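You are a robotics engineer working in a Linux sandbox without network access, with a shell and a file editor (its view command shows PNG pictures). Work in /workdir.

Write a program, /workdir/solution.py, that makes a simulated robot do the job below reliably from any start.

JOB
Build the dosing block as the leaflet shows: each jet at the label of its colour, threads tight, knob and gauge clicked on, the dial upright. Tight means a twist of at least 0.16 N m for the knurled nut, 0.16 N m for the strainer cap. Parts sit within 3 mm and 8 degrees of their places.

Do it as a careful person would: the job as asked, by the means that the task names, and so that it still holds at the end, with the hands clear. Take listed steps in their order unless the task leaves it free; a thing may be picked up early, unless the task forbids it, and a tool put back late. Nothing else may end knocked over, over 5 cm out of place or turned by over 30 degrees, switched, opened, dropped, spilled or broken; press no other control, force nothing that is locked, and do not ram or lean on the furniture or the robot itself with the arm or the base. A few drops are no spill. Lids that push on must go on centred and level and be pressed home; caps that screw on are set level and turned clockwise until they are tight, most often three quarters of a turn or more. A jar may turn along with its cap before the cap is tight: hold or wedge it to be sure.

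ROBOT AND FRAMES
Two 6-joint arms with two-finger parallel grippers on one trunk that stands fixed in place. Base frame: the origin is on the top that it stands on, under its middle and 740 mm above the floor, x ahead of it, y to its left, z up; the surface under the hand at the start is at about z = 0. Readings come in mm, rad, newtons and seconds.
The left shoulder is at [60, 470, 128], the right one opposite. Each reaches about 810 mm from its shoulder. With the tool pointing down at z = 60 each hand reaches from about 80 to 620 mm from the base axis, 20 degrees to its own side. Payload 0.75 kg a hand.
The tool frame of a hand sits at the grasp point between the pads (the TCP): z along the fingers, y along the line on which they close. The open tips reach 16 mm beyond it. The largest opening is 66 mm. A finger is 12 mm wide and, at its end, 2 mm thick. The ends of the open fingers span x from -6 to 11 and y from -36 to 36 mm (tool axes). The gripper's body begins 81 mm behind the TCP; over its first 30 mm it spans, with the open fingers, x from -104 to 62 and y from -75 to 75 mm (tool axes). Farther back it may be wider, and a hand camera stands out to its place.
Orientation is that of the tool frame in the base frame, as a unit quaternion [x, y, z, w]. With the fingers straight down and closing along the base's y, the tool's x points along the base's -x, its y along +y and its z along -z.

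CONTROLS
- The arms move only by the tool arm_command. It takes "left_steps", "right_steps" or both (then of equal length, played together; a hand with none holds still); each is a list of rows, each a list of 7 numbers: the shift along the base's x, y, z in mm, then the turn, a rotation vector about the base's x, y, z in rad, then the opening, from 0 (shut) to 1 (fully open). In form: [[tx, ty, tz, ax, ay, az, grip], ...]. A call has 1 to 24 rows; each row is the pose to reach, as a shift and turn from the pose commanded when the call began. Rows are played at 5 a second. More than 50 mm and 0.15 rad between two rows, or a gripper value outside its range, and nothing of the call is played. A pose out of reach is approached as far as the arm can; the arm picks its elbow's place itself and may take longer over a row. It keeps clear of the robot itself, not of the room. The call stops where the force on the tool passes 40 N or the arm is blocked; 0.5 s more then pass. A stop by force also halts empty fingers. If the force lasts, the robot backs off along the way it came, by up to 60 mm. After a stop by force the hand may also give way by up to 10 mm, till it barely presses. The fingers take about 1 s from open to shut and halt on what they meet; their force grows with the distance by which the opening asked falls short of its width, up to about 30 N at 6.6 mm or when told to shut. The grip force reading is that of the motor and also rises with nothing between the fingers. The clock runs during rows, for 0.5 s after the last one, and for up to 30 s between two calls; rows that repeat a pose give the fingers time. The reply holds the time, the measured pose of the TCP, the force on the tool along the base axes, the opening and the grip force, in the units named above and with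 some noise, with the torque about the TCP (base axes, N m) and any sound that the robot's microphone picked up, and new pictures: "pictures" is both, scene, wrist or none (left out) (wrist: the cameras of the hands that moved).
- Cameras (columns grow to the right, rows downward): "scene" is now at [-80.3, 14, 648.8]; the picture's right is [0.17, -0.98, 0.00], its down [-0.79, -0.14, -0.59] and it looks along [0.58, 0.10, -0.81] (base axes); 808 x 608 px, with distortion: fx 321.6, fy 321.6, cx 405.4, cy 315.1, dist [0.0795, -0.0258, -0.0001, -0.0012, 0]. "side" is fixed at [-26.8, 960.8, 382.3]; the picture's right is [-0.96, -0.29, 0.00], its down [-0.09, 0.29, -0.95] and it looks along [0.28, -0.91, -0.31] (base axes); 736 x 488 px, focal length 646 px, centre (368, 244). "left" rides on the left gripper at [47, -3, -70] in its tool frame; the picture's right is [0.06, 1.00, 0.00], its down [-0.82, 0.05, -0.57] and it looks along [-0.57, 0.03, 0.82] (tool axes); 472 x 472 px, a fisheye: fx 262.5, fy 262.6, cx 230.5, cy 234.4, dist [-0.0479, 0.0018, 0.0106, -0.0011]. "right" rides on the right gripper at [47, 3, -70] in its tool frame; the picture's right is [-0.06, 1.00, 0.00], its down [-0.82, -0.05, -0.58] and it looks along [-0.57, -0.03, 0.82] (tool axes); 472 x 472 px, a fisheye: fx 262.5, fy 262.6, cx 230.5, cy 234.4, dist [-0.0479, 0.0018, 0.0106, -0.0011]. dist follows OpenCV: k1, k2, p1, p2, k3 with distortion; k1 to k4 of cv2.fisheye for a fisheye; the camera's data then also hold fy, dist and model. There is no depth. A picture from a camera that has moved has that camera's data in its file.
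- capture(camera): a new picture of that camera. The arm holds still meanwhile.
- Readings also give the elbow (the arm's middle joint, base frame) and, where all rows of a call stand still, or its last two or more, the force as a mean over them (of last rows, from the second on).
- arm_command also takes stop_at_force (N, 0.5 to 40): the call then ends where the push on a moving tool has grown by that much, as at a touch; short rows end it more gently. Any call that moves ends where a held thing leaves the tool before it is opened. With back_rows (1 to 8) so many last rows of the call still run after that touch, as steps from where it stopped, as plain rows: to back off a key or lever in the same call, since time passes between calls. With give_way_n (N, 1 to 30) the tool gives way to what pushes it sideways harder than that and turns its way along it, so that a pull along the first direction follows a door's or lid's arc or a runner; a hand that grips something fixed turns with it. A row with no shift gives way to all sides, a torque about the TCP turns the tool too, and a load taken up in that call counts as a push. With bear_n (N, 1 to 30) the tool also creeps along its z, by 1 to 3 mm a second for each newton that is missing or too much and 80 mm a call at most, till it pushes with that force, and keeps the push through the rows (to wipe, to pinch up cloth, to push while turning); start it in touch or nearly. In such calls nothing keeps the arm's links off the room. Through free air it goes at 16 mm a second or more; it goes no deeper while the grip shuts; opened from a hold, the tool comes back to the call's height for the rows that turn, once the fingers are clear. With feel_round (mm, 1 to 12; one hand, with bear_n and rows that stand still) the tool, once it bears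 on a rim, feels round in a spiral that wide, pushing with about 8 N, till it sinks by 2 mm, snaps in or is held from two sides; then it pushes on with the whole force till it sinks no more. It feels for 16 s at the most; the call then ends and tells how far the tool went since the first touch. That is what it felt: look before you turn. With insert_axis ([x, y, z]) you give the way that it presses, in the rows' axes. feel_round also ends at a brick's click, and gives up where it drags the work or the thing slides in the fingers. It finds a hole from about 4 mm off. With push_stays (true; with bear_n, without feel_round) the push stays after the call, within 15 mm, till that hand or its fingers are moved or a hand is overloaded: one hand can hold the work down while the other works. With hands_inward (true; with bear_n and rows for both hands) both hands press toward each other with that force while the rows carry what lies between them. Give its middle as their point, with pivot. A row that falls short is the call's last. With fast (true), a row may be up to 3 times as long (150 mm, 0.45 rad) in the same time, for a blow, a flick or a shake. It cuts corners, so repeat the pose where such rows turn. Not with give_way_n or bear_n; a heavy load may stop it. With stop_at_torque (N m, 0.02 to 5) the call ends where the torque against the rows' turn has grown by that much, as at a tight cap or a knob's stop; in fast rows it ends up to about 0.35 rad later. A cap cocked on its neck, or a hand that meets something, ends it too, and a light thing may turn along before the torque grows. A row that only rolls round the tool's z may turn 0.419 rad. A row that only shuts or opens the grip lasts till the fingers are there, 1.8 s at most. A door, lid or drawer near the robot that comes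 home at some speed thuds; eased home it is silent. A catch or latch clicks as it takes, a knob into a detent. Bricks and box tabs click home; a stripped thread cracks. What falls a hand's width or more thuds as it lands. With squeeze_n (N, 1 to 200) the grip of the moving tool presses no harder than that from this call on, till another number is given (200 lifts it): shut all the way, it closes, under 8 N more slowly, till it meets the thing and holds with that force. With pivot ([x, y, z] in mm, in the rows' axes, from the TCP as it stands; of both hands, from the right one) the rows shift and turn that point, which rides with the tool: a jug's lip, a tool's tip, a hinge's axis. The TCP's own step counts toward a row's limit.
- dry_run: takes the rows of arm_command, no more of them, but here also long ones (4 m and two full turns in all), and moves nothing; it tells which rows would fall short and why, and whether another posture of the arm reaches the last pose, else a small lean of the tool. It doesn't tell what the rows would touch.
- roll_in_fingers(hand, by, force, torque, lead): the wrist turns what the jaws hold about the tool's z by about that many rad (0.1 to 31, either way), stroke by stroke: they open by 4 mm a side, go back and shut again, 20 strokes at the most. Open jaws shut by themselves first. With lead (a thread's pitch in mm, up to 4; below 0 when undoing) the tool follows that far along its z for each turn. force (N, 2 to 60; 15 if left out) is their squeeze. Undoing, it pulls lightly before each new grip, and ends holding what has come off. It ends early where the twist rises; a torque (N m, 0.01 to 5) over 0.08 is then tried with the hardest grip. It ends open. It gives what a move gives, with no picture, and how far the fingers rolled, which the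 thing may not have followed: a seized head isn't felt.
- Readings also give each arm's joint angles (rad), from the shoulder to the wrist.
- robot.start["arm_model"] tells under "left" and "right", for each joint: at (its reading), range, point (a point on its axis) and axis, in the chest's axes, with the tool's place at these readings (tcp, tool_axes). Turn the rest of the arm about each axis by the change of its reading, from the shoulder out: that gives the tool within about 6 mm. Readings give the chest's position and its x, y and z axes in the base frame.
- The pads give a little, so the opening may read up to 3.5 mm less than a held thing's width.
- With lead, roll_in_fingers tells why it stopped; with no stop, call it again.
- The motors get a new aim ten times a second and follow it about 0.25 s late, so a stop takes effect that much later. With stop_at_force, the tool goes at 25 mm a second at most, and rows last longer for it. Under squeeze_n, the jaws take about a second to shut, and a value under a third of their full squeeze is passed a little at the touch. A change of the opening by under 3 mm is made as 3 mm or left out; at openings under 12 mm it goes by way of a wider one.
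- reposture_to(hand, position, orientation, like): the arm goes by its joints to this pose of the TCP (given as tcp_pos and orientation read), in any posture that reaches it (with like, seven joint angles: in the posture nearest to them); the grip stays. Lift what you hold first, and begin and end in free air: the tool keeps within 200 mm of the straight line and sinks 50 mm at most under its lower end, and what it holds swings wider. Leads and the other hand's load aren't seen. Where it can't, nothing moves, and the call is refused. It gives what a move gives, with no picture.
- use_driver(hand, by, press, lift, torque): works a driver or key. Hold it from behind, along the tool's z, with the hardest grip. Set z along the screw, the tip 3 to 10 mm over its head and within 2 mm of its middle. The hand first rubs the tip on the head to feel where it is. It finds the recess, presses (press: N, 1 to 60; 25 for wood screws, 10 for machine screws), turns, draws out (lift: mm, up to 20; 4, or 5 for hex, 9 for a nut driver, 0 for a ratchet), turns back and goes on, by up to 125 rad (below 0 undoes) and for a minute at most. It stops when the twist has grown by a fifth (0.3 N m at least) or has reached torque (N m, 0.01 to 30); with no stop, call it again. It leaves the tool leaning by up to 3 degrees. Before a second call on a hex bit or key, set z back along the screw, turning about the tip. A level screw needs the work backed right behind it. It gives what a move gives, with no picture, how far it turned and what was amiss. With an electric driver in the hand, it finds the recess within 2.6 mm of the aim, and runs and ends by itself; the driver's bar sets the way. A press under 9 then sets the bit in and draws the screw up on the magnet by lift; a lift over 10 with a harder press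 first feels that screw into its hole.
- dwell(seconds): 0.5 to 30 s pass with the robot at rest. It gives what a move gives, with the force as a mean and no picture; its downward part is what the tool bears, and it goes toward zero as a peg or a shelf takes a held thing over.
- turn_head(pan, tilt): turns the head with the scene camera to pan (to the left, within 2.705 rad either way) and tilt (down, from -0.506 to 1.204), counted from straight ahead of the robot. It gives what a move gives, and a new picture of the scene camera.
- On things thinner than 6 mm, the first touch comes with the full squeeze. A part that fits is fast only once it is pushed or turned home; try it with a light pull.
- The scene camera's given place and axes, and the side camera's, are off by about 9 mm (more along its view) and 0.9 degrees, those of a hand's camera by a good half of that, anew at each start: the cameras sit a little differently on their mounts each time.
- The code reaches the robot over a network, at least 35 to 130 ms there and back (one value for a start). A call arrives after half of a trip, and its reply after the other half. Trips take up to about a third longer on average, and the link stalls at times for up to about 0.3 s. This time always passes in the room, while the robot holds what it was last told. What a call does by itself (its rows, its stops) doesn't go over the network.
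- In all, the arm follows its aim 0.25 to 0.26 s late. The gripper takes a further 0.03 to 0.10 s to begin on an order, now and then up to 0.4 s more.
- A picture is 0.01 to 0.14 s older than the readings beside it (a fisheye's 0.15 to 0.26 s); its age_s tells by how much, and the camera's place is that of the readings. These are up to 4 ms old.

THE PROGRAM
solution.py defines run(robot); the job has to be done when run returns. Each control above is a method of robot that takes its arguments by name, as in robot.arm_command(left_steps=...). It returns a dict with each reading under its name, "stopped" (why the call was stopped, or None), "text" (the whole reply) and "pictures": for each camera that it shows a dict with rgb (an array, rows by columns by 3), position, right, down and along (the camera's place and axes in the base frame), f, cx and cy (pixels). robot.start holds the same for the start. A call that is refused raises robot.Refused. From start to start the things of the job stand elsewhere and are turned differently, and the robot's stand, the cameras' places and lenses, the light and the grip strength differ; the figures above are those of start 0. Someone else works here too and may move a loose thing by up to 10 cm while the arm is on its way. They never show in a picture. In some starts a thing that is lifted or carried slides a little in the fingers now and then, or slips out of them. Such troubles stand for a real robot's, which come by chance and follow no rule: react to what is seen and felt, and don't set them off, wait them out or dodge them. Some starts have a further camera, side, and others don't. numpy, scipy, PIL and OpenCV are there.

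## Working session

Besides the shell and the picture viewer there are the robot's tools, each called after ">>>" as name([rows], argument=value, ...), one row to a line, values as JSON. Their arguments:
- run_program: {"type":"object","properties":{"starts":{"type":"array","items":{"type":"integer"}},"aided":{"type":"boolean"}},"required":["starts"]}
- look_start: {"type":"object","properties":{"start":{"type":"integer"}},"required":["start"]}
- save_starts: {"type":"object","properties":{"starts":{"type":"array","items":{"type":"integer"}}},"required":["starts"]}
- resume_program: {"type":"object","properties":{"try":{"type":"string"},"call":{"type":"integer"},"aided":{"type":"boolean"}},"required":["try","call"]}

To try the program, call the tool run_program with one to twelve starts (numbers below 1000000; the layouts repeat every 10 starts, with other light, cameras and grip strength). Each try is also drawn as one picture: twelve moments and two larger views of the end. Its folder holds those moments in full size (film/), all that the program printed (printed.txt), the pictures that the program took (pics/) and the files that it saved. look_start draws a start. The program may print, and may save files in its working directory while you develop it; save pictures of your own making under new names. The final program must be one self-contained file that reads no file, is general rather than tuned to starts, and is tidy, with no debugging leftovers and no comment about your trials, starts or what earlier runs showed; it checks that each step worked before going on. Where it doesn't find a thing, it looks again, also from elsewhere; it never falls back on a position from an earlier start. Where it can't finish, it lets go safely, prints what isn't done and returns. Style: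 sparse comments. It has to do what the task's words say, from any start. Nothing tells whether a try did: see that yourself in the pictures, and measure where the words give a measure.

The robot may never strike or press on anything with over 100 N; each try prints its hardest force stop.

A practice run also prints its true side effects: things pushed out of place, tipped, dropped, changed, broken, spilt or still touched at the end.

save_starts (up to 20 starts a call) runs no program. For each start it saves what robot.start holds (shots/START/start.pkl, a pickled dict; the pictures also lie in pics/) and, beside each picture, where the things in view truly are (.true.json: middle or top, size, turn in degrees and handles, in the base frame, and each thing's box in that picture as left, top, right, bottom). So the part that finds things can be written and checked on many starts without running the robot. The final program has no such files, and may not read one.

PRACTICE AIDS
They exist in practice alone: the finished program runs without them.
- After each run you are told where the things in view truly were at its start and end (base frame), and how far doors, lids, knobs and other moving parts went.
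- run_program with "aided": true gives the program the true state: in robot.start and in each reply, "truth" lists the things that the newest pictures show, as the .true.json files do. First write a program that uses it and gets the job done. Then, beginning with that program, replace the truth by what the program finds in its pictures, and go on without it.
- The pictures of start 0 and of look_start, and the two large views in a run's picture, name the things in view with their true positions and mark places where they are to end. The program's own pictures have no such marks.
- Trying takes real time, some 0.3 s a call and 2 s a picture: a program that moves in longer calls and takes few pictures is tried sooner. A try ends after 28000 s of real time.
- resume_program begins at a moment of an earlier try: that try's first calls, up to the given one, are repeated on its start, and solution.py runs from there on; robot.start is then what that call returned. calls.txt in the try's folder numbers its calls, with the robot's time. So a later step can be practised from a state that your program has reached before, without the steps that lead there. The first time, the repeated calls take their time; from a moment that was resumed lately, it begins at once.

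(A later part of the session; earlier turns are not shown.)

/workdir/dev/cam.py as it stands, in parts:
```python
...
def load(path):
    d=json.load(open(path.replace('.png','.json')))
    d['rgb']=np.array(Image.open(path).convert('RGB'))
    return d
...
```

```bash
cd /workdir/dev; cat > p1_vision.py <<'EOF'
"""Builds the dosing block: valves, jets, hose tails, nuts, strainer, cap, gauge, knob.

Each arm first calibrates itself with its hand camera on the block. All parts are then
found, gripped, set and checked by fitting their outlines to the pictures.
Lengths are in mm, angles in rad.
"""
import copy
import itertools
from dataclasses import dataclass

import cv2
import numpy as np
from scipy.optimize import least_squares
from scipy.spatial.transform import Rotation

EX, EY, EZ = np.eye(3)
DOWN = np.diag([-1.0, 1.0, -1.0])


class Trouble(Exception):
    """A step did not work."""


def rot(vector):
    return cv2.Rodrigues(np.asarray(vector, float).reshape(3))[0]


def rotvec(matrix):
    return Rotation.from_matrix(matrix).as_rotvec()


def norm(vector):
    return float(np.linalg.norm(vector))


def unit(vectors):
    return vectors / np.maximum(np.linalg.norm(vectors, axis=-1, keepdims=True), 1e-9)


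def wrap(angle):
    return (angle + np.pi) % (2 * np.pi) - np.pi


def heading(angle):
    return np.array([np.cos(angle), np.sin(angle), 0.0])


def bearing(vector):
    return float(np.arctan2(vector[1], vector[0]))


def swing(start, end):
    """The shortest rotation from one direction to another."""
    axis = np.cross(start, end)
    return rot(unit(axis) * np.arctan2(norm(axis), start @ end))


class Pose:
    def __init__(self, p=(0, 0, 0), R=np.eye(3)):
        self.p, self.R = np.array(p, float), np.array(R, float)

    def __mul__(self, other):
        return Pose(self(other.p), self.R @ other.R)

    def __call__(self, points):
        return np.asarray(points, float) @ self.R.T + self.p

    def inv(self):
        return Pose(-self.p @ self.R, self.R.T)

    def up(self, height):
        return Pose(self.p + height * EZ, self.R)

    def minus(self, other):
        return np.r_[self.p - other.p, rotvec(self.R @ other.R.T)]

    def plus(self, step):
        return Pose(self.p + step[:3], rot(step[3:]) @ self.R)

    @property
    def axis(self):
        return self.R[:, 2]

    @property
    def tilt(self):
        return float(np.arccos(np.clip(self.R[2, 2], -1, 1)))


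def about(centre, step):
    """A shift with a turn about the given point."""
    R = rot(step[3:])
    return Pose(centre + step[:3] - R @ centre, R)


# ---------------------------------------------------------------- pictures

def sample(image, uv):
    flat = np.nan_to_num(uv.reshape(-1, 2), nan=-9).clip(-9, 9999).astype(np.float32)
    count = len(flat)
    flat = np.resize(flat, (-(-count // 256), 256, 2))
    values = cv2.remap(image, flat, None, cv2.INTER_LINEAR)
    return values.reshape(-1, *image.shape[2:])[:count].reshape(uv.shape[:-1] + image.shape[2:])


class View:
    """A picture with its lens, its place, and a mask of what is not hidden by the hand."""

    def __init__(self, picture, gain=np.ones(3)):
        self.pose = Pose(picture["position"], np.array([picture[k] for k in ("right", "down", "along")]).T)
        self.focal = np.array([picture["f"], picture.get("fy", picture["f"])])
        self.middle = np.array([picture["cx"], picture["cy"]])
        self.dist = list(picture.get("dist", [0] * 5))
        self.fisheye = picture.get("model") == "fisheye"
        self.rgb = cv2.GaussianBlur(picture["rgb"].astype(np.float32), (0, 0), 0.7) * np.float32(gain)
        self.free = np.zeros(self.rgb.shape[:2], np.float32)
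        self.free[4:-4, 4:-4] = 1
        if self.fisheye:
            v, u = np.indices(self.free.shape)
            self.free *= np.hypot(u - self.middle[0], v - self.middle[1]) < 0.97 * self.focal[0]

    def at(self, pose):
        view = copy.copy(self)
        view.pose = pose
        return view

    def project(self, points):
        x, y, z = np.moveaxis((points - self.pose.p) @ self.pose.R, -1, 0)
        k = self.dist
        if self.fisheye:
            r = np.maximum(np.hypot(x, y), 1e-9)
            t = np.minimum(np.arctan2(r, z), 1.6)
            scale = t * np.polyval([k[3], k[2], k[1], k[0], 1], t * t) / r
            x, y = x * scale, y * scale
        else:
            x, y = x / np.maximum(z, 1), y / np.maximum(z, 1)
            r2 = np.minimum(x * x + y * y, 2.5)
            scale = np.polyval([k[4], k[1], k[0], 1], r2)
            x, y = (x * scale + 2 * k[2] * x * y + k[3] * (r2 + 2 * x * x),
                    y * scale + 2 * k[3] * x * y + k[2] * (r2 + 2 * y * y))
        return np.stack([x, y], -1) * self.focal + self.middle

    def colours(self, points):
        return sample(self.rgb, self.project(points))

    def sees(self, points):
        return sample(self.free, self.project(points)) > 0.9

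    def scale(self, point):
        """Pixels to a millimetre at that point."""
        return self.focal[0] / norm(point - self.pose.p)


def grid(centre, half, step, turn=0.0):
    line = np.arange(-half, half + step / 2, step)
    return centre + line[None, :, None] * heading(turn) + line[:, None, None] * heading(turn + np.pi / 2)


def chroma(rgb):
    return rgb / (rgb.sum(-1, keepdims=True) + 15)


# ---------------------------------------------------------------- outlines

class Edges:
    """Points on a model's edges: place, direction, outward side, and the change of colour
    that is expected on going outward (zero where it isn't known)."""

    def __init__(self, points, along, outward, tone=(0, 0, 0)):
        self.data = np.stack(np.broadcast_arrays(points, along, outward, np.array(tone, float)), 1)

    @staticmethod
    def of(data):
        return Edges(*data.transpose(1, 0, 2))

    @staticmethod
    def join(parts):
        return Edges.of(np.concatenate([part.data for part in parts]))

    @property
    def points(self):
        return self.data[:, 0]

    def only(self, keep):
        return Edges.of(self.data[keep])

    def moved(self, pose):
        return Edges(pose(self.points), self.data[:, 1] @ pose.R.T, self.data[:, 2] @ pose.R.T, self.data[:, 3])


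def circle(centre, radius, tone=(0, 0, 0), count=28):
    a = np.arange(count) * 2 * np.pi / count
    out = np.c_[np.cos(a), np.sin(a), 0 * a]
    return Edges(centre + radius * out, np.cross(EZ, out), out, tone)


def line(start, end, outward, count, tone=(0, 0, 0)):
    start, end = np.array(start, float), np.array(end, float)
    t = (np.arange(count)[:, None] + 1) / (count + 1)
    return Edges(start + t * (end - start), unit(end - start), np.array(outward, float), tone)


def rectangle(centre, half, step, tone=(0, 0, 0)):
    sides = []
    for sign, (a, b) in itertools.product((1, -1), ((0, 1), (1, 0))):
        out, along = sign * np.eye(3)[a], np.eye(3)[b] * half[b]
        middle = centre + out * half[a]
        sides.append(line(middle - along, middle + along, out, max(3, int(2 * half[b] / step)), tone))
    return Edges.join(sides)


def hidden(points, eye, pose, layers, margin=0.0):
    """Which points lie behind a stack of cylinders (radius, bottom, top)."""
    inverse = pose.inv()
    points, eye = inverse(points), inverse(eye)
    ray = eye - points
    rise = np.where(abs(ray[:, 2]) < 1e-6, 1e-6, ray[:, 2])
    nearest = -(points[:, :2] * ray[:, :2]).sum(1) / np.maximum((ray[:, :2] ** 2).sum(1), 1e-9)
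    result = np.zeros(len(points), bool)
    for radius, bottom, top in layers:
        ends = np.sort([(z - points[:, 2]) / rise for z in (bottom - margin, top + margin)], 0)
        first, last = np.maximum(ends[0], 0), np.minimum(ends[1], 1)
        t = np.clip(nearest, first, last)[:, None]
        result |= (first < last) & (np.linalg.norm((points + t * ray)[:, :2], axis=1) < radius + margin)
    return result


@dataclass
class Match:
    motion: Pose
    score: float
    seen: float
    info: np.ndarray


def trace(view, edges, reach):
    """Looks across each edge point for the edge in the picture."""
    points, along, outward, tone = edges.data.transpose(1, 0, 2)
    uv = view.project(points)
    normal = unit(view.project(points + 0.1 * along) - uv)[:, ::-1] * [1, -1]
    normal *= np.where(((view.project(points + 0.1 * outward) - uv) * normal).sum(1) < 0, -1, 1)[:, None]
    steps = np.arange(-reach - 1, reach + 1.01, 0.25)
    profile = sample(view.rgb, uv[:, None] + normal[:, None] * steps[:, None])
    level = (profile[:, 6:] + profile[:, :-6]).mean(2, keepdims=True) / 2
    change = (profile[:, 6:] - profile[:, :-6]) * np.sqrt(140 / (level + 20))
    steps = steps[3:-3]
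    strength = np.where(tone.any(1)[:, None], (change * tone[:, None]).sum(2), np.linalg.norm(change, axis=2) / 1.7)
    peak = np.zeros(strength.shape, bool)
    peak[:, 1:-1] = (strength[:, 1:-1] >= strength[:, 2:]) & (strength[:, 1:-1] > strength[:, :-2])
    merit = np.sqrt(strength.clip(0)) * peak * np.exp(-0.5 * (steps / reach) ** 2)
    best, rows = merit.argmax(1).clip(1, len(steps) - 2), np.arange(len(uv))
    a, b, c = (strength[rows, best + k] for k in (-1, 0, 1))
    offset = steps[best] + 0.125 * np.clip((a - c) / np.minimum(a - 2 * b + c, -1e-6), -1, 1)
    found = uv + normal * offset[:, None]
    return found, normal, (merit[rows, best] > 0) & (b > 7) & (sample(view.free, found) > 0.9)


def align(view, edges, centre, spread, reaches, basis=np.eye(6)):
    """Moves a model rigidly till its edges lie on the picture's. The spread is the expected
    size of the shift and of the turn about the centre, along the columns of the basis."""
    scale = basis * np.asarray(spread, float)
    x, info, score = np.zeros(6), np.eye(6), 0.0
    shown = edges
    for reach in reaches:
        shown = edges.only(view.sees(about(centre, scale @ x)(edges.points)))
        if len(shown.points) < 8:
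            return Match(Pose(), 0.0, 0.0, np.zeros((6, 6)))
        found, normal, good = trace(view, shown.moved(about(centre, scale @ x)), reach)

        def misfit(x):
            return ((view.project(about(centre, scale @ x)(shown.points)) - found) * normal).sum(1)

        error = misfit(x)
        slope = np.array([misfit(x + 1e-3 * e) - error for e in np.eye(6)]).T / 1e-3
        start = x
        for width in (reach / 2, reach / 3, reach / 5, reach / 5):
            weight = good / (1 + ((error + slope @ (x - start)) / width) ** 2) / max(0.8, reach / 4) ** 2
            info = slope.T @ (slope * weight[:, None])
            x = np.linalg.solve(info + np.eye(6), slope.T @ (weight * (slope @ start - error)))
        score = float(np.mean(good & (abs(misfit(x)) < 0.9)))
    inverse = np.linalg.pinv(scale)
    return Match(about(centre, scale @ x), score, len(shown.points) / len(edges.points), inverse.T @ info @ inverse)


# ---------------------------------------------------------------- the block

LABEL_TONES = {"green": (0.5, -0.6, 0.1), "blue": (0.6, 0.1, -0.7), "red": (-0.7, 0.35, 0.35)}
LIGHTER = np.full(3, 1 / 3)
OFF_BRASS = (-0.7, -0.2, 0.3)
BLOCK_TINT = np.array([0.88, 1.0, 1.09])
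PITCH, ROW, DECK = 75.0, 36.0, 28.0
PORTS = [np.array([k * PITCH, ROW, DECK + 27.0]) for k in (-1, 0, 1)]
STRAINER_PORT = np.array([-PITCH, -ROW, DECK + 16.7])
SPINDLE = np.array([0.0, -ROW, DECK + 5.6])
SOCKET = np.array([PITCH, -ROW, DECK + 12.6])
LABELS = [np.array([k * PITCH, 4.0, DECK]) for k in (-1, 0, 1)]
BOSSES = [(Pose(p), [(r, DECK - p[2], h)]) for p, r, h in
          [*((p, 14.5, 0) for p in PORTS), (STRAINER_PORT, 14.5, 0), (SOCKET, 10.7, 0), (SPINDLE, 11, 0)]]
BOSSES.append((Pose(SPINDLE), [(4, 0, 12)]))


class Block:
    def __init__(self, pose, colours):
        self.pose, self.colours = pose, colours
        parts = [rectangle(p, (31, 7.2), 4, LABEL_TONES[c]) for p, c in zip(LABELS, colours)]
        for port in (*PORTS, STRAINER_PORT):
            parts += [circle(port, 10.5, LIGHTER), circle(port, 14.5, -LIGHTER)]
        parts += [circle(SOCKET, 5.6, (0.7, 0.3, -0.2), 16), circle(SOCKET, 10.7, OFF_BRASS),
                  circle(SPINDLE, 11.0, OFF_BRASS), rectangle((DECK - 2.1) * EZ, (111.9, 65.8), 6)]
        self.edges = Edges.join(parts)

    def outline(self, view, things=()):
        edges = self.edges.moved(self.pose)
        covered = np.zeros(len(edges.points), bool)
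        for pose, layers in BOSSES:
            covered |= hidden(edges.points, view.pose.p, self.pose * pose, layers, -0.4)
        for thing in things:
            covered |= hidden(edges.points, view.pose.p, thing.pose, thing.kind.layers, 1.5)
        return edges.only(~covered)

    def white_balance(self, view):
        points = self.pose([[x, y, DECK] for x in (-45, -38, -30, 30, 38, 45) for y in (-50, -35, -20, 25, 40, 55)])
        grey = np.median(view.colours(points[view.sees(points)]), 0) / BLOCK_TINT
        return grey.mean() / grey


def label_rows(view, centre, half):
    """The likeliest places for a row of three labels, as blocks facing either way."""
    step, found = 2.0, []
    for turn in np.arange(0, np.pi, np.pi / 40):
        points = grid(np.r_[centre[:2], DECK], half + 110, step, turn)
        r, g, b = np.moveaxis(chroma(view.colours(points)) * view.sees(points)[..., None], -1, 0)
        maps = {}
        for colour, tint in (("green", g - (r + b) / 2), ("blue", b - (r + g) / 2), ("red", r - (g + b) / 2)):
            bar = cv2.blur(tint, (27, 5))
            maps[colour] = (bar - np.maximum(np.roll(bar, 8, 0), np.roll(bar, -8, 0))).clip(0, 0.15) + 0.004
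        for colours in itertools.permutations(maps):
            merit = np.prod([np.roll(maps[c], -int(k * PITCH / step), 1) for k, c in zip((-1, 0, 1), colours)], 0)
            merit = cv2.GaussianBlur(merit, (0, 0), 1)[55:-55, 55:-55]
            at = np.unravel_index(merit.argmax(), merit.shape)
            found.append((merit[at], points[55:-55, 55:-55][at], turn, colours))
    _, middle, turn, colours = max(found, key=lambda entry: entry[0])
    poses = [Pose(middle, rot(angle * EZ)) * Pose(-LABELS[1]) for angle in (turn, turn + np.pi)]
    return [Block(poses[0], colours), Block(poses[1], colours[::-1])]


def find_block(view, centre, half, things=(), colours=None):
    """The block as this picture shows it, and how well it matches."""
    results = []
    for block in label_rows(view, centre, half):
        if colours in (None, block.colours):
            sharp = view.scale(block.pose.p)
            reaches = [max(1.5, mm * sharp) for mm in (9, 9, 7, 5, 3, 2, 1.2, 1.2)]
            tilt = 0.06 if view.fisheye else 0.015
            match = align(view, block.outline(view, things), block.pose.p, (8, 8, 10, tilt, tilt, 0.06), reaches)
            block.pose = match.motion * block.pose
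            results.append((match.score * min(1, match.seen / 0.3), block))
    return max(results, key=lambda entry: entry[0], default=(0.0, None))
EOF
cat > t1.py <<'EOF'
from p1_vision import *
import pickle,json,time,glob
np.set_printoptions(suppress=True,linewidth=200,precision=2)
for s in range(20):
    r=pickle.load(open(f'../shots/{s}/start.pkl','rb')); t0=time.time()
    v=View(r['pictures']['scene']); sc,b=find_block(v,np.array([320,50,0.]),260)
    T=[t for t in json.load(open(f'../shots/{s}/pics/000_scene.true.json'))['things'] if t['name']=='dosing block'][0]
    print(s,round(sc,2),b.colours[0],b.pose.p-[*T['centre'][:2],0],round(np.degrees(wrap(bearing(b.pose.R[:,0])-np.radians(T['yaw']))),1),round(np.degrees(b.pose.tilt),1),b.white_balance(v),round(time.time()-t0,1))
L=pickle.load(open('../runs/004_start0/log.pkl','rb'))
for i in (6,7,9,13,18,27,31,35,37):
    v=View(L[i]['pictures']['left']); sc,b=find_block(v,np.array([315,106,0.]),60)
    pts=b.pose([[x, y, DECK] for x in (-45, -38, -30, 30, 38, 45) for y in (-50, -35, -20, 25, 40, 55)])
    print(i,round(sc,2),b.colours[0],b.pose.p,np.degrees(rotvec(b.pose.R@rot(np.radians(166)*EZ))),np.median(v.colours(pts),0))
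EOF
python3 t1.py
```

```text
0 0.85 green [ 1.96 10.15 11.17] -1.2 1.1 [1.03 0.98 0.99] 1.5
1 0.84 green [-3.99 -0.42  0.35] -0.2 0.3 [0.92 1.01 1.08] 1.2
2 0.9 green [21.39  7.07 -3.95] -1.2 0.7 [0.92 1.   1.1 ] 1.2
3 0.89 green [-21.39  22.56  27.29] 0.7 0.9 [0.94 1.   1.07] 1.2
4 0.91 green [-1.93 11.82  2.49] -0.1 1.1 [0.96 1.   1.04] 1.3
5 0.86 green [-18.49   3.02   3.38] 0.6 1.4 [0.92 0.99 1.12] 1.4
6 0.91 green [-4.75 12.12  6.58] 1.0 0.4 [0.86 1.03 1.15] 1.2
7 0.91 green [2.42 2.32 8.62] 0.4 0.5 [0.95 1.   1.05] 1.2
8 0.88 green [ 8.43  7.23 11.95] 0.0 0.5 [0.89 1.   1.15] 1.2
9 0.86 green [ 2.62  4.36 -0.86] 0.2 0.5 [0.93 1.02 1.06] 1.1
10 0.79 green [-6.08  2.98 21.37] -1.0 0.8 [0.89 1.01 1.13] 1.2
11 0.87 green [ 1.75 -3.38 -1.36] 0.5 0.5 [0.89 1.02 1.12] 1.3
12 0.86 green [ 4.18  1.12 -0.16] 0.6 0.1 [0.94 1.   1.07] 1.3
13 0.87 green [10.69 12.47 12.77] -0.6 1.1 [0.95 1.01 1.05] 1.2
14 0.87 green [ 14.02   4.77 -13.85] -0.5 0.7 [0.92 1.01 1.08] 1.3
15 0.88 green [-8.13  1.64 -0.22] -0.3 1.8 [0.93 1.01 1.07] 1.4
16 0.9 green [-5.01  1.38 -0.38] -0.3 0.6 [0.93 0.98 1.1 ] 1.2
17 0.86 green [ 9.76  3.62 -8.22] 0.2 0.6 [0.96 1.02 1.02] 1.3
18 0.87 green [-6.32 12.51 23.95] 0.3 0.9 [0.96 1.   1.03] 1.2
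19 0.89 green [ 7.55 13.02  5.5 ] 1.5 0.7 [0.9  1.01 1.11] 1.2
6 0.94 green [318.06  87.41  -3.83] [-3.09 -1.87  3.43] [127.2  138.21 141.95]
7 0.88 green [319.19  87.43  -5.21] [-2.87 -2.2   3.55] [115.95 124.49 128.4 ]
9 0.84 green [312.29  94.17  -2.95] [-3.33 -1.51  3.58] [113.58 120.9  125.24]
13 0.61 green [311.69  92.57  -2.51] [-3.47 -1.37  3.76] [125.09 135.51 137.8 ]
18 0.94 green [313.33  85.86  -3.46] [-3.   -1.24  3.58] [124.06 134.24 138.64]
27 0.86 green [318.48  89.46  -5.04] [-2.66 -1.8   3.5 ] [108.61 118.98 122.98]
31 0.91 green [316.75  90.15  -5.18] [-2.71 -1.88  3.55] [106.37 115.43 117.88]
35 0.9 green [312.45  96.3   -7.27] [-0.6  -1.94  4.15] [124.2  133.04 136.5 ]
37 0.63 green [315.28  95.58  -9.55] [-2.09 -3.28  2.92] [104.94 112.74 116.4 ]
```

```bash
cd /workdir; ls; ls dev runs; wc -l dev/*.py solution.py; cat dev/p1_vision.py
```

```text
dev
pics
runs
shots
solution.py
start0
dev:
a6.py
ba0.py
ba1.py
cam.py
fing.py
fing2.py
kin.py
km.py
km2.py
p1_vision.py
poses4.pkl
stiff.py
t1.py
xbase.py

runs:
002_start1
003_start0
004_start0
005_start0
006_start0
007_start0
   10 dev/a6.py
   30 dev/ba0.py
   86 dev/ba1.py
   47 dev/cam.py
   21 dev/fing.py
   43 dev/fing2.py
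   25 dev/kin.py
   28 dev/km.py
   28 dev/km2.py
  357 dev/p1_vision.py
   39 dev/stiff.py
   13 dev/t1.py
   32 dev/xbase.py
   71 solution.py
  830 total
"""Builds the dosing block: valves, jets, hose tails, nuts, strainer, cap, gauge, knob.

Each arm first calibrates itself with its hand camera on the block. All parts are then
found, gripped, set and checked by fitting their outlines to the pictures.
Lengths are in mm, angles in rad.
"""
import copy
import itertools
from dataclasses import dataclass

import cv2
import numpy as np
from scipy.optimize import least_squares
from scipy.spatial.transform import Rotation

EX, EY, EZ = np.eye(3)
DOWN = np.diag([-1.0, 1.0, -1.0])


class Trouble(Exception):
    """A step did not work."""


def rot(vector):
    return cv2.Rodrigues(np.asarray(vector, float).reshape(3))[0]


def rotvec(matrix):
    return Rotation.from_matrix(matrix).as_rotvec()


def norm(vector):
    return float(np.linalg.norm(vector))


def unit(vectors):
    return vectors / np.maximum(np.linalg.norm(vectors, axis=-1, keepdims=True), 1e-9)


def wrap(angle):
    return (angle + np.pi) % (2 * np.pi) - np.pi


def heading(angle):
    return np.array([np.cos(angle), np.sin(angle), 0.0])


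def bearing(vector):
    return float(np.arctan2(vector[1], vector[0]))


def swing(start, end):
    """The shortest rotation from one direction to another."""
    axis = np.cross(start, end)
    return rot(unit(axis) * np.arctan2(norm(axis), start @ end))


class Pose:
    def __init__(self, p=(0, 0, 0), R=np.eye(3)):
        self.p, self.R = np.array(p, float), np.array(R, float)

    def __mul__(self, other):
        return Pose(self(other.p), self.R @ other.R)

    def __call__(self, points):
        return np.asarray(points, float) @ self.R.T + self.p

    def inv(self):
        return Pose(-self.p @ self.R, self.R.T)

    def up(self, height):
        return Pose(self.p + height * EZ, self.R)

    def minus(self, other):
        return np.r_[self.p - other.p, rotvec(self.R @ other.R.T)]

    def plus(self, step):
        return Pose(self.p + step[:3], rot(step[3:]) @ self.R)

    @property
    def axis(self):
        return self.R[:, 2]

    @property
    def tilt(self):
        return float(np.arccos(np.clip(self.R[2, 2], -1, 1)))


def about(centre, step):
    """A shift with a turn about the given point."""
    R = rot(step[3:])
    return Pose(centre + step[:3] - R @ centre, R)


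# ---------------------------------------------------------------- pictures

def sample(image, uv):
    flat = np.nan_to_num(uv.reshape(-1, 2), nan=-9).clip(-9, 9999).astype(np.float32)
    count = len(flat)
    flat = np.resize(flat, (-(-count // 256), 256, 2))
    values = cv2.remap(image, flat, None, cv2.INTER_LINEAR)
    return values.reshape(-1, *image.shape[2:])[:count].reshape(uv.shape[:-1] + image.shape[2:])


class View:
    """A picture with its lens, its place, and a mask of what is not hidden by the hand."""

    def __init__(self, picture, gain=np.ones(3)):
        self.pose = Pose(picture["position"], np.array([picture[k] for k in ("right", "down", "along")]).T)
        self.focal = np.array([picture["f"], picture.get("fy", picture["f"])])
        self.middle = np.array([picture["cx"], picture["cy"]])
        self.dist = list(picture.get("dist", [0] * 5))
        self.fisheye = picture.get("model") == "fisheye"
        self.rgb = cv2.GaussianBlur(picture["rgb"].astype(np.float32), (0, 0), 0.7) * np.float32(gain)
        self.free = np.zeros(self.rgb.shape[:2], np.float32)
        self.free[4:-4, 4:-4] = 1
        if self.fisheye:
            v, u = np.indices(self.free.shape)
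            self.free *= np.hypot(u - self.middle[0], v - self.middle[1]) < 0.97 * self.focal[0]

    def at(self, pose):
        view = copy.copy(self)
        view.pose = pose
        return view

    def project(self, points):
        x, y, z = np.moveaxis((points - self.pose.p) @ self.pose.R, -1, 0)
        k = self.dist
        if self.fisheye:
            r = np.maximum(np.hypot(x, y), 1e-9)
            t = np.minimum(np.arctan2(r, z), 1.6)
            scale = t * np.polyval([k[3], k[2], k[1], k[0], 1], t * t) / r
            x, y = x * scale, y * scale
        else:
            x, y = x / np.maximum(z, 1), y / np.maximum(z, 1)
            r2 = np.minimum(x * x + y * y, 2.5)
            scale = np.polyval([k[4], k[1], k[0], 1], r2)
            x, y = (x * scale + 2 * k[2] * x * y + k[3] * (r2 + 2 * x * x),
                    y * scale + 2 * k[3] * x * y + k[2] * (r2 + 2 * y * y))
        return np.stack([x, y], -1) * self.focal + self.middle

    def colours(self, points):
        return sample(self.rgb, self.project(points))

    def sees(self, points):
        return sample(self.free, self.project(points)) > 0.9

    def scale(self, point):
        """Pixels to a millimetre at that point."""
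        return self.focal[0] / norm(point - self.pose.p)


def grid(centre, half, step, turn=0.0):
    line = np.arange(-half, half + step / 2, step)
    return centre + line[None, :, None] * heading(turn) + line[:, None, None] * heading(turn + np.pi / 2)


def chroma(rgb):
    return rgb / (rgb.sum(-1, keepdims=True) + 15)


# ---------------------------------------------------------------- outlines

class Edges:
    """Points on a model's edges: place, direction, outward side, and the change of colour
    that is expected on going outward (zero where it isn't known)."""

    def __init__(self, points, along, outward, tone=(0, 0, 0)):
        self.data = np.stack(np.broadcast_arrays(points, along, outward, np.array(tone, float)), 1)

    @staticmethod
    def of(data):
        return Edges(*data.transpose(1, 0, 2))

    @staticmethod
    def join(parts):
        return Edges.of(np.concatenate([part.data for part in parts]))

    @property
    def points(self):
        return self.data[:, 0]

    def only(self, keep):
        return Edges.of(self.data[keep])

    def moved(self, pose):
        return Edges(pose(self.points), self.data[:, 1] @ pose.R.T, self.data[:, 2] @ pose.R.T, self.data[:, 3])


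def circle(centre, radius, tone=(0, 0, 0), count=28):
    a = np.arange(count) * 2 * np.pi / count
    out = np.c_[np.cos(a), np.sin(a), 0 * a]
    return Edges(centre + radius * out, np.cross(EZ, out), out, tone)


def line(start, end, outward, count, tone=(0, 0, 0)):
    start, end = np.array(start, float), np.array(end, float)
    t = (np.arange(count)[:, None] + 1) / (count + 1)
    return Edges(start + t * (end - start), unit(end - start), np.array(outward, float), tone)


def rectangle(centre, half, step, tone=(0, 0, 0)):
    sides = []
    for sign, (a, b) in itertools.product((1, -1), ((0, 1), (1, 0))):
        out, along = sign * np.eye(3)[a], np.eye(3)[b] * half[b]
        middle = centre + out * half[a]
        sides.append(line(middle - along, middle + along, out, max(3, int(2 * half[b] / step)), tone))
    return Edges.join(sides)


def hidden(points, eye, pose, layers, margin=0.0):
    """Which points lie behind a stack of cylinders (radius, bottom, top)."""
    inverse = pose.inv()
    points, eye = inverse(points), inverse(eye)
    ray = eye - points
    rise = np.where(abs(ray[:, 2]) < 1e-6, 1e-6, ray[:, 2])
    nearest = -(points[:, :2] * ray[:, :2]).sum(1) / np.maximum((ray[:, :2] ** 2).sum(1), 1e-9)
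    result = np.zeros(len(points), bool)
    for radius, bottom, top in layers:
        ends = np.sort([(z - points[:, 2]) / rise for z in (bottom - margin, top + margin)], 0)
        first, last = np.maximum(ends[0], 0), np.minimum(ends[1], 1)
        t = np.clip(nearest, first, last)[:, None]
        result |= (first < last) & (np.linalg.norm((points + t * ray)[:, :2], axis=1) < radius + margin)
    return result


@dataclass
class Match:
    motion: Pose
    score: float
    seen: float
    info: np.ndarray


def trace(view, edges, reach):
    """Looks across each edge point for the edge in the picture."""
    points, along, outward, tone = edges.data.transpose(1, 0, 2)
    uv = view.project(points)
    normal = unit(view.project(points + 0.1 * along) - uv)[:, ::-1] * [1, -1]
    normal *= np.where(((view.project(points + 0.1 * outward) - uv) * normal).sum(1) < 0, -1, 1)[:, None]
    steps = np.arange(-reach - 1, reach + 1.01, 0.25)
    profile = sample(view.rgb, uv[:, None] + normal[:, None] * steps[:, None])
    level = (profile[:, 6:] + profile[:, :-6]).mean(2, keepdims=True) / 2
    change = (profile[:, 6:] - profile[:, :-6]) * np.sqrt(140 / (level + 20))
    steps = steps[3:-3]
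    strength = np.where(tone.any(1)[:, None], (change * tone[:, None]).sum(2), np.linalg.norm(change, axis=2) / 1.7)
    peak = np.zeros(strength.shape, bool)
    peak[:, 1:-1] = (strength[:, 1:-1] >= strength[:, 2:]) & (strength[:, 1:-1] > strength[:, :-2])
    merit = np.sqrt(strength.clip(0)) * peak * np.exp(-0.5 * (steps / reach) ** 2)
    best, rows = merit.argmax(1).clip(1, len(steps) - 2), np.arange(len(uv))
    a, b, c = (strength[rows, best + k] for k in (-1, 0, 1))
    offset = steps[best] + 0.125 * np.clip((a - c) / np.minimum(a - 2 * b + c, -1e-6), -1, 1)
    found = uv + normal * offset[:, None]
    return found, normal, (merit[rows, best] > 0) & (b > 7) & (sample(view.free, found) > 0.9)


def align(view, edges, centre, spread, reaches, basis=np.eye(6)):
    """Moves a model rigidly till its edges lie on the picture's. The spread is the expected
    size of the shift and of the turn about the centre, along the columns of the basis."""
    scale = basis * np.asarray(spread, float)
    x, info, score = np.zeros(6), np.eye(6), 0.0
    shown = edges
    for reach in reaches:
        shown = edges.only(view.sees(about(centre, scale @ x)(edges.points)))
        if len(shown.points) < 8:
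            return Match(Pose(), 0.0, 0.0, np.zeros((6, 6)))
        found, normal, good = trace(view, shown.moved(about(centre, scale @ x)), reach)

        def misfit(x):
            return ((view.project(about(centre, scale @ x)(shown.points)) - found) * normal).sum(1)

        error = misfit(x)
        slope = np.array([misfit(x + 1e-3 * e) - error for e in np.eye(6)]).T / 1e-3
        start = x
        for width in (reach / 2, reach / 3, reach / 5, reach / 5):
            weight = good / (1 + ((error + slope @ (x - start)) / width) ** 2) / max(0.8, reach / 4) ** 2
            info = slope.T @ (slope * weight[:, None])
            x = np.linalg.solve(info + np.eye(6), slope.T @ (weight * (slope @ start - error)))
        score = float(np.mean(good & (abs(misfit(x)) < 0.9)))
    inverse = np.linalg.pinv(scale)
    return Match(about(centre, scale @ x), score, len(shown.points) / len(edges.points), inverse.T @ info @ inverse)


# ---------------------------------------------------------------- the block

LABEL_TONES = {"green": (0.5, -0.6, 0.1), "blue": (0.6, 0.1, -0.7), "red": (-0.7, 0.35, 0.35)}
LIGHTER = np.full(3, 1 / 3)
OFF_BRASS = (-0.7, -0.2, 0.3)
BLOCK_TINT = np.array([0.88, 1.0, 1.09])
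PITCH, ROW, DECK = 75.0, 36.0, 28.0
PORTS = [np.array([k * PITCH, ROW, DECK + 27.0]) for k in (-1, 0, 1)]
STRAINER_PORT = np.array([-PITCH, -ROW, DECK + 16.7])
SPINDLE = np.array([0.0, -ROW, DECK + 5.6])
SOCKET = np.array([PITCH, -ROW, DECK + 12.6])
LABELS = [np.array([k * PITCH, 4.0, DECK]) for k in (-1, 0, 1)]
BOSSES = [(Pose(p), [(r, DECK - p[2], h)]) for p, r, h in
          [*((p, 14.5, 0) for p in PORTS), (STRAINER_PORT, 14.5, 0), (SOCKET, 10.7, 0), (SPINDLE, 11, 0)]]
BOSSES.append((Pose(SPINDLE), [(4, 0, 12)]))


class Block:
    def __init__(self, pose, colours):
        self.pose, self.colours = pose, colours
        parts = [rectangle(p, (31, 7.2), 4, LABEL_TONES[c]) for p, c in zip(LABELS, colours)]
        for port in (*PORTS, STRAINER_PORT):
            parts += [circle(port, 10.5, LIGHTER), circle(port, 14.5, -LIGHTER)]
        parts += [circle(SOCKET, 5.6, (0.7, 0.3, -0.2), 16), circle(SOCKET, 10.7, OFF_BRASS),
                  circle(SPINDLE, 11.0, OFF_BRASS), rectangle((DECK - 2.1) * EZ, (111.9, 65.8), 6)]
        self.edges = Edges.join(parts)

    def outline(self, view, things=()):
        edges = self.edges.moved(self.pose)
        covered = np.zeros(len(edges.points), bool)
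        for pose, layers in BOSSES:
            covered |= hidden(edges.points, view.pose.p, self.pose * pose, layers, -0.4)
        for thing in things:
            covered |= hidden(edges.points, view.pose.p, thing.pose, thing.kind.layers, 1.5)
        return edges.only(~covered)

    def white_balance(self, view):
        points = self.pose([[x, y, DECK] for x in (-45, -38, -30, 30, 38, 45) for y in (-50, -35, -20, 25, 40, 55)])
        grey = np.median(view.colours(points[view.sees(points)]), 0) / BLOCK_TINT
        return grey.mean() / grey


def label_rows(view, centre, half):
    """The likeliest places for a row of three labels, as blocks facing either way."""
    step, found = 2.0, []
    for turn in np.arange(0, np.pi, np.pi / 40):
        points = grid(np.r_[centre[:2], DECK], half + 110, step, turn)
        r, g, b = np.moveaxis(chroma(view.colours(points)) * view.sees(points)[..., None], -1, 0)
        maps = {}
        for colour, tint in (("green", g - (r + b) / 2), ("blue", b - (r + g) / 2), ("red", r - (g + b) / 2)):
            bar = cv2.blur(tint, (27, 5))
            maps[colour] = (bar - np.maximum(np.roll(bar, 8, 0), np.roll(bar, -8, 0))).clip(0, 0.15) + 0.004
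        for colours in itertools.permutations(maps):
            merit = np.prod([np.roll(maps[c], -int(k * PITCH / step), 1) for k, c in zip((-1, 0, 1), colours)], 0)
            merit = cv2.GaussianBlur(merit, (0, 0), 1)[55:-55, 55:-55]
            at = np.unravel_index(merit.argmax(), merit.shape)
            found.append((merit[at], points[55:-55, 55:-55][at], turn, colours))
    _, middle, turn, colours = max(found, key=lambda entry: entry[0])
    poses = [Pose(middle, rot(angle * EZ)) * Pose(-LABELS[1]) for angle in (turn, turn + np.pi)]
    return [Block(poses[0], colours), Block(poses[1], colours[::-1])]


def find_block(view, centre, half, things=(), colours=None):
    """The block as this picture shows it, and how well it matches."""
    results = []
    for block in label_rows(view, centre, half):
        if colours in (None, block.colours):
            sharp = view.scale(block.pose.p)
            reaches = [max(1.5, mm * sharp) for mm in (9, 9, 7, 5, 3, 2, 1.2, 1.2)]
            tilt = 0.06 if view.fisheye else 0.015
            match = align(view, block.outline(view, things), block.pose.p, (8, 8, 10, tilt, tilt, 0.06), reaches)
            block.pose = match.motion * block.pose
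            results.append((match.score * min(1, match.seen / 0.3), block))
    return max(results, key=lambda entry: entry[0], default=(0.0, None))
```

```bash
cd /workdir; cat dev/kin.py dev/xbase.py dev/cam.py; cat dev/km.py
```

```text
import numpy as np
from scipy.spatial.transform import Rotation as Ro
J=[0,1,3,4,5,6]
class Kin:
    def __init__(s,start,h):
        m=start['arm_model'][h]; C=np.array(start['chest axes']).T; c=np.array(start['chest position'])
        s.at=np.array(m['at'])[J]; s.pt=np.array(m['point'])[J]@C.T+c; ax=np.array(m['axis'])[J]@C.T
        s.ax=ax/np.linalg.norm(ax,axis=1)[:,None]; s.tcp=C@m['tcp']+c; s.R0=Ro.from_matrix(C@np.array(m['tool_axes']).T).as_matrix()
        s.range=np.array(m['range'])[J]
    def fk(s,q,jac=False):
        R=np.eye(3); t=np.zeros(3); A=[];P=[]
        for a,p,d in zip(s.ax,s.pt,q-s.at):
            A.append(R@a); P.append(R@p+t)
            r=Ro.from_rotvec(a*d).as_matrix(); t=t+R@(p-r@p); R=R@r
        p=R@s.tcp+t
        if jac:
            A=np.array(A); return p,R@s.R0,np.vstack([np.cross(A,p-np.array(P)).T,A.T])
        return p,R@s.R0
    def ik(s,p,R,q):
        q=np.array(q,float)
        for _ in range(30):
            a,B,Jm=s.fk(q,True); e=np.r_[p-a,Ro.from_matrix(R@B.T).as_rotvec()]
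            d=np.linalg.solve(Jm,e); q+=d*min(1,0.4/max(abs(d).max(),1e-9))
            if abs(d).max()<1e-7: break
        return q
import numpy as np, pickle
from scipy.spatial.transform import Rotation as Ro
DOWN=np.diag([-1.,1,-1])
def Rz(a): return Ro.from_rotvec([0,0,a]).as_matrix()
def Ry(a): return Ro.from_rotvec([0,a,0]).as_matrix()
def Rx(a): return Ro.from_rotvec([a,0,0]).as_matrix()
LOG=[]
def keep(tag,r,**k):
    LOG.append(dict(r,tag=tag,**k))
def dump():
    pickle.dump(LOG,open('log.pkl','wb'))
class Arm:
    def __init__(s,robot,h):
        s.r=robot; s.h=h; s.last=robot.start
        s.p=np.array(robot.start[h+'_tcp_pos'],float); s.R=Ro.from_quat(robot.start[h+'_orientation']).as_matrix(); s.g=robot.start[h+'_opening']/66
    def rows(s,rows,tag='',pic='none',quiet=False,**k):
        rows=[[float(x) for x in r] for r in rows]
        r=s.r.arm_command(**{s.h+'_steps':rows},pictures=pic,**k); s.last=r
        s.p=s.p+rows[-1][:3]; s.R=Ro.from_rotvec(rows[-1][3:6]).as_matrix()@s.R
        e=np.array(r[s.h+'_tcp_pos'])-s.p
        er=Ro.from_matrix(Ro.from_quat(r[s.h+'_orientation']).as_matrix()@s.R.T).as_rotvec()
        if not quiet: print(s.h[0],tag,np.round(s.p,1),'err',np.round(e,1),np.round(np.degrees(er),2),r[s.h+'_ft_force'],r['stopped'] or '')
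        keep(tag,r,hand=s.h,cp=s.p.copy(),cR=s.R.copy())
        return r
    def go(s,p,R=None,pic='none',hold=1,tag='',**k):
        p=np.array(p,float); R=s.R if R is None else R
        d=p-s.p; w=Ro.from_matrix(R@s.R.T).as_rotvec()
        n=int(max(1,np.ceil(np.linalg.norm(d)/35),np.ceil(np.linalg.norm(w)/0.14)))
        if n+hold>24:
            s.go(s.p+d/2,Ro.from_rotvec(w/2).as_matrix()@s.R); return s.go(p,R,pic,hold,tag,**k)
        rows=[[*(d*i/n),*(w*i/n),s.g] for i in range(1,n+1)]; rows+=rows[-1:]*hold
        return s.rows(rows,tag,pic,**k)
import numpy as np, cv2, json, pickle
from PIL import Image
def load(path):
    d=json.load(open(path.replace('.png','.json')))
    d['rgb']=np.array(Image.open(path).convert('RGB'))
    return d
def Rof(c): return np.array([c['right'],c['down'],c['along']],float)
def proj(c,P):
    P=np.atleast_2d(np.array(P,float)); X=(P-np.array(c['position']))@Rof(c).T
    k=c.get('dist',[0]*5); m=c.get('model')
    if m=='fisheye':
        r=np.hypot(X[:,0],X[:,1]); th=np.arctan2(r,X[:,2]); t2=th*th
        td=th*(1+t2*(k[0]+t2*(k[1]+t2*(k[2]+t2*k[3])))); s=td/np.maximum(r,1e-9)
        x,y=X[:,0]*s,X[:,1]*s
    else:
        x,y=X[:,0]/X[:,2],X[:,1]/X[:,2]; r2=x*x+y*y
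        g=1+r2*(k[0]+r2*(k[1]+r2*k[4]))
        x,y=x*g+2*k[2]*x*y+k[3]*(r2+2*x*x), y*g+k[2]*(r2+2*y*y)+2*k[3]*x*y
    return np.c_[c['f']*x+c['cx'],c.get('fy',c['f'])*y+c['cy']]
def ray(c,uv):
    uv=np.atleast_2d(np.array(uv,float)); x=(uv[:,0]-c['cx'])/c['f']; y=(uv[:,1]-c['cy'])/c.get('fy',c['f'])
    k=c.get('dist',[0]*5)
    if c.get('model')=='fisheye':
        td=np.hypot(x,y); th=td.copy()
        for _ in range(10):
            t2=th*th; th=td/(1+t2*(k[0]+t2*(k[1]+t2*(k[2]+t2*k[3]))))
        s=np.sin(th)/np.maximum(td,1e-9); D=np.c_[x*s,y*s,np.cos(th)]
    else:
        p=cv2.undistortPoints(np.c_[x,y].reshape(-1,1,2),np.eye(3),np.array(k,float)).reshape(-1,2)
        D=np.c_[p,np.ones(len(p))]; D/=np.linalg.norm(D,axis=1)[:,None]
    return D@Rof(c)
def onplane(c,uv,z):
    D=ray(c,uv); p=np.array(c['position']); return p+D*((z-p[2])/D[:,2])[:,None]
def tri(obs):
    A=np.zeros((3,3)); b=np.zeros(3)
    for c,uv in obs:
        d=ray(c,uv)[0]; M=np.eye(3)-np.outer(d,d); A+=M; b+=M@np.array(c['position'])
    return np.linalg.solve(A,b)
def sheet(ims,path,cols=3,scale=1.0):
    ims=[np.array(Image.open(i).convert('RGB')) if isinstance(i,str) else i for i in ims]
    if scale!=1: ims=[cv2.resize(i,None,fx=scale,fy=scale,interpolation=cv2.INTER_CUBIC if scale>1 else cv2.INTER_AREA) for i in ims]
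    h=max(i.shape[0] for i in ims); w=max(i.shape[1] for i in ims); rows=(len(ims)+cols-1)//cols
    W=np.zeros((h*rows,w*cols,3),np.uint8)
    for n,i in enumerate(ims):
        if i.ndim==2: i=np.dstack([i]*3)
        W[n//cols*h:n//cols*h+i.shape[0],n%cols*w:n%cols*w+i.shape[1]]=i
    Image.fromarray(W).save(path)
import pickle,numpy as np
from cam import *
from kin import *
from scipy.optimize import least_squares
np.set_printoptions(suppress=True,linewidth=200,precision=2)
L=pickle.load(open('../runs/004_start0/log.pkl','rb')); V=[v for v in pickle.load(open('poses4.pkl','rb')) if v[2]<.3]
K=Kin(L[0],'left')
D=[]
for i,c,_ in V:
    r=L[i]; p=np.array(r['left_tcp_pos']); R=Ro.from_quat(r['left_orientation']).as_matrix(); c0=r['pictures']['left']
    q=np.array(r['left_joint angles'])[J]; qp=np.array(L[i-1]['left_joint angles'])[J]
    D.append((q,c0['position'],Rof(c0),c['position'],Rof(c),np.sign(q-qp)*(abs(q-qp)>.015),R,p))
print('cam in tool',np.array([d[6].T@(d[1]-d[7]) for d in D]).std(0), D[0][6].T@(D[0][1]-D[0][7]))
def pred(x,d,use):
    q,p,R,_,_,s,Rt,pt=d
    a,A,Jm=K.fk(q,True); grav=-Jm[2]/400
    dq=x[:6]+use[0]*x[12:18]*grav+use[1]*x[18:24]*s
    b,B=K.fk(q+dq/1000); dR=B@A.T
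    pc=b+dR@(p+Rt@x[6:9]-a); Rc=R@(dR@Ro.from_rotvec(Rt@x[9:12]/1000).as_matrix()).T
    return pc+x[24:27],Rc@Ro.from_rotvec(use[2]*x[27:30]/1000).as_matrix().T
def res(x,use,reg=True):
    o=[]
    for d in D:
        p,R=pred(x,d,use); o.append(np.r_[p-d[3],Ro.from_matrix(R.T@d[4]).as_rotvec()*200])
    return np.r_[np.ravel(o),x*.01] if reg else np.array(o)
for use in((0,0,0),(1,0,0),(1,1,0),(1,1,1)):
    o=least_squares(res,np.zeros(30),args=(use,)); e=res(o.x,use,False)
    print(use,'rms',e.std(0)*[1,1,1,57.3/200,57.3/200,57.3/200]); print('  off',o.x[:6],'cam',o.x[6:12],'\n  grav',o.x[12:18],'lash',o.x[18:24],'blk',o.x[24:])
```

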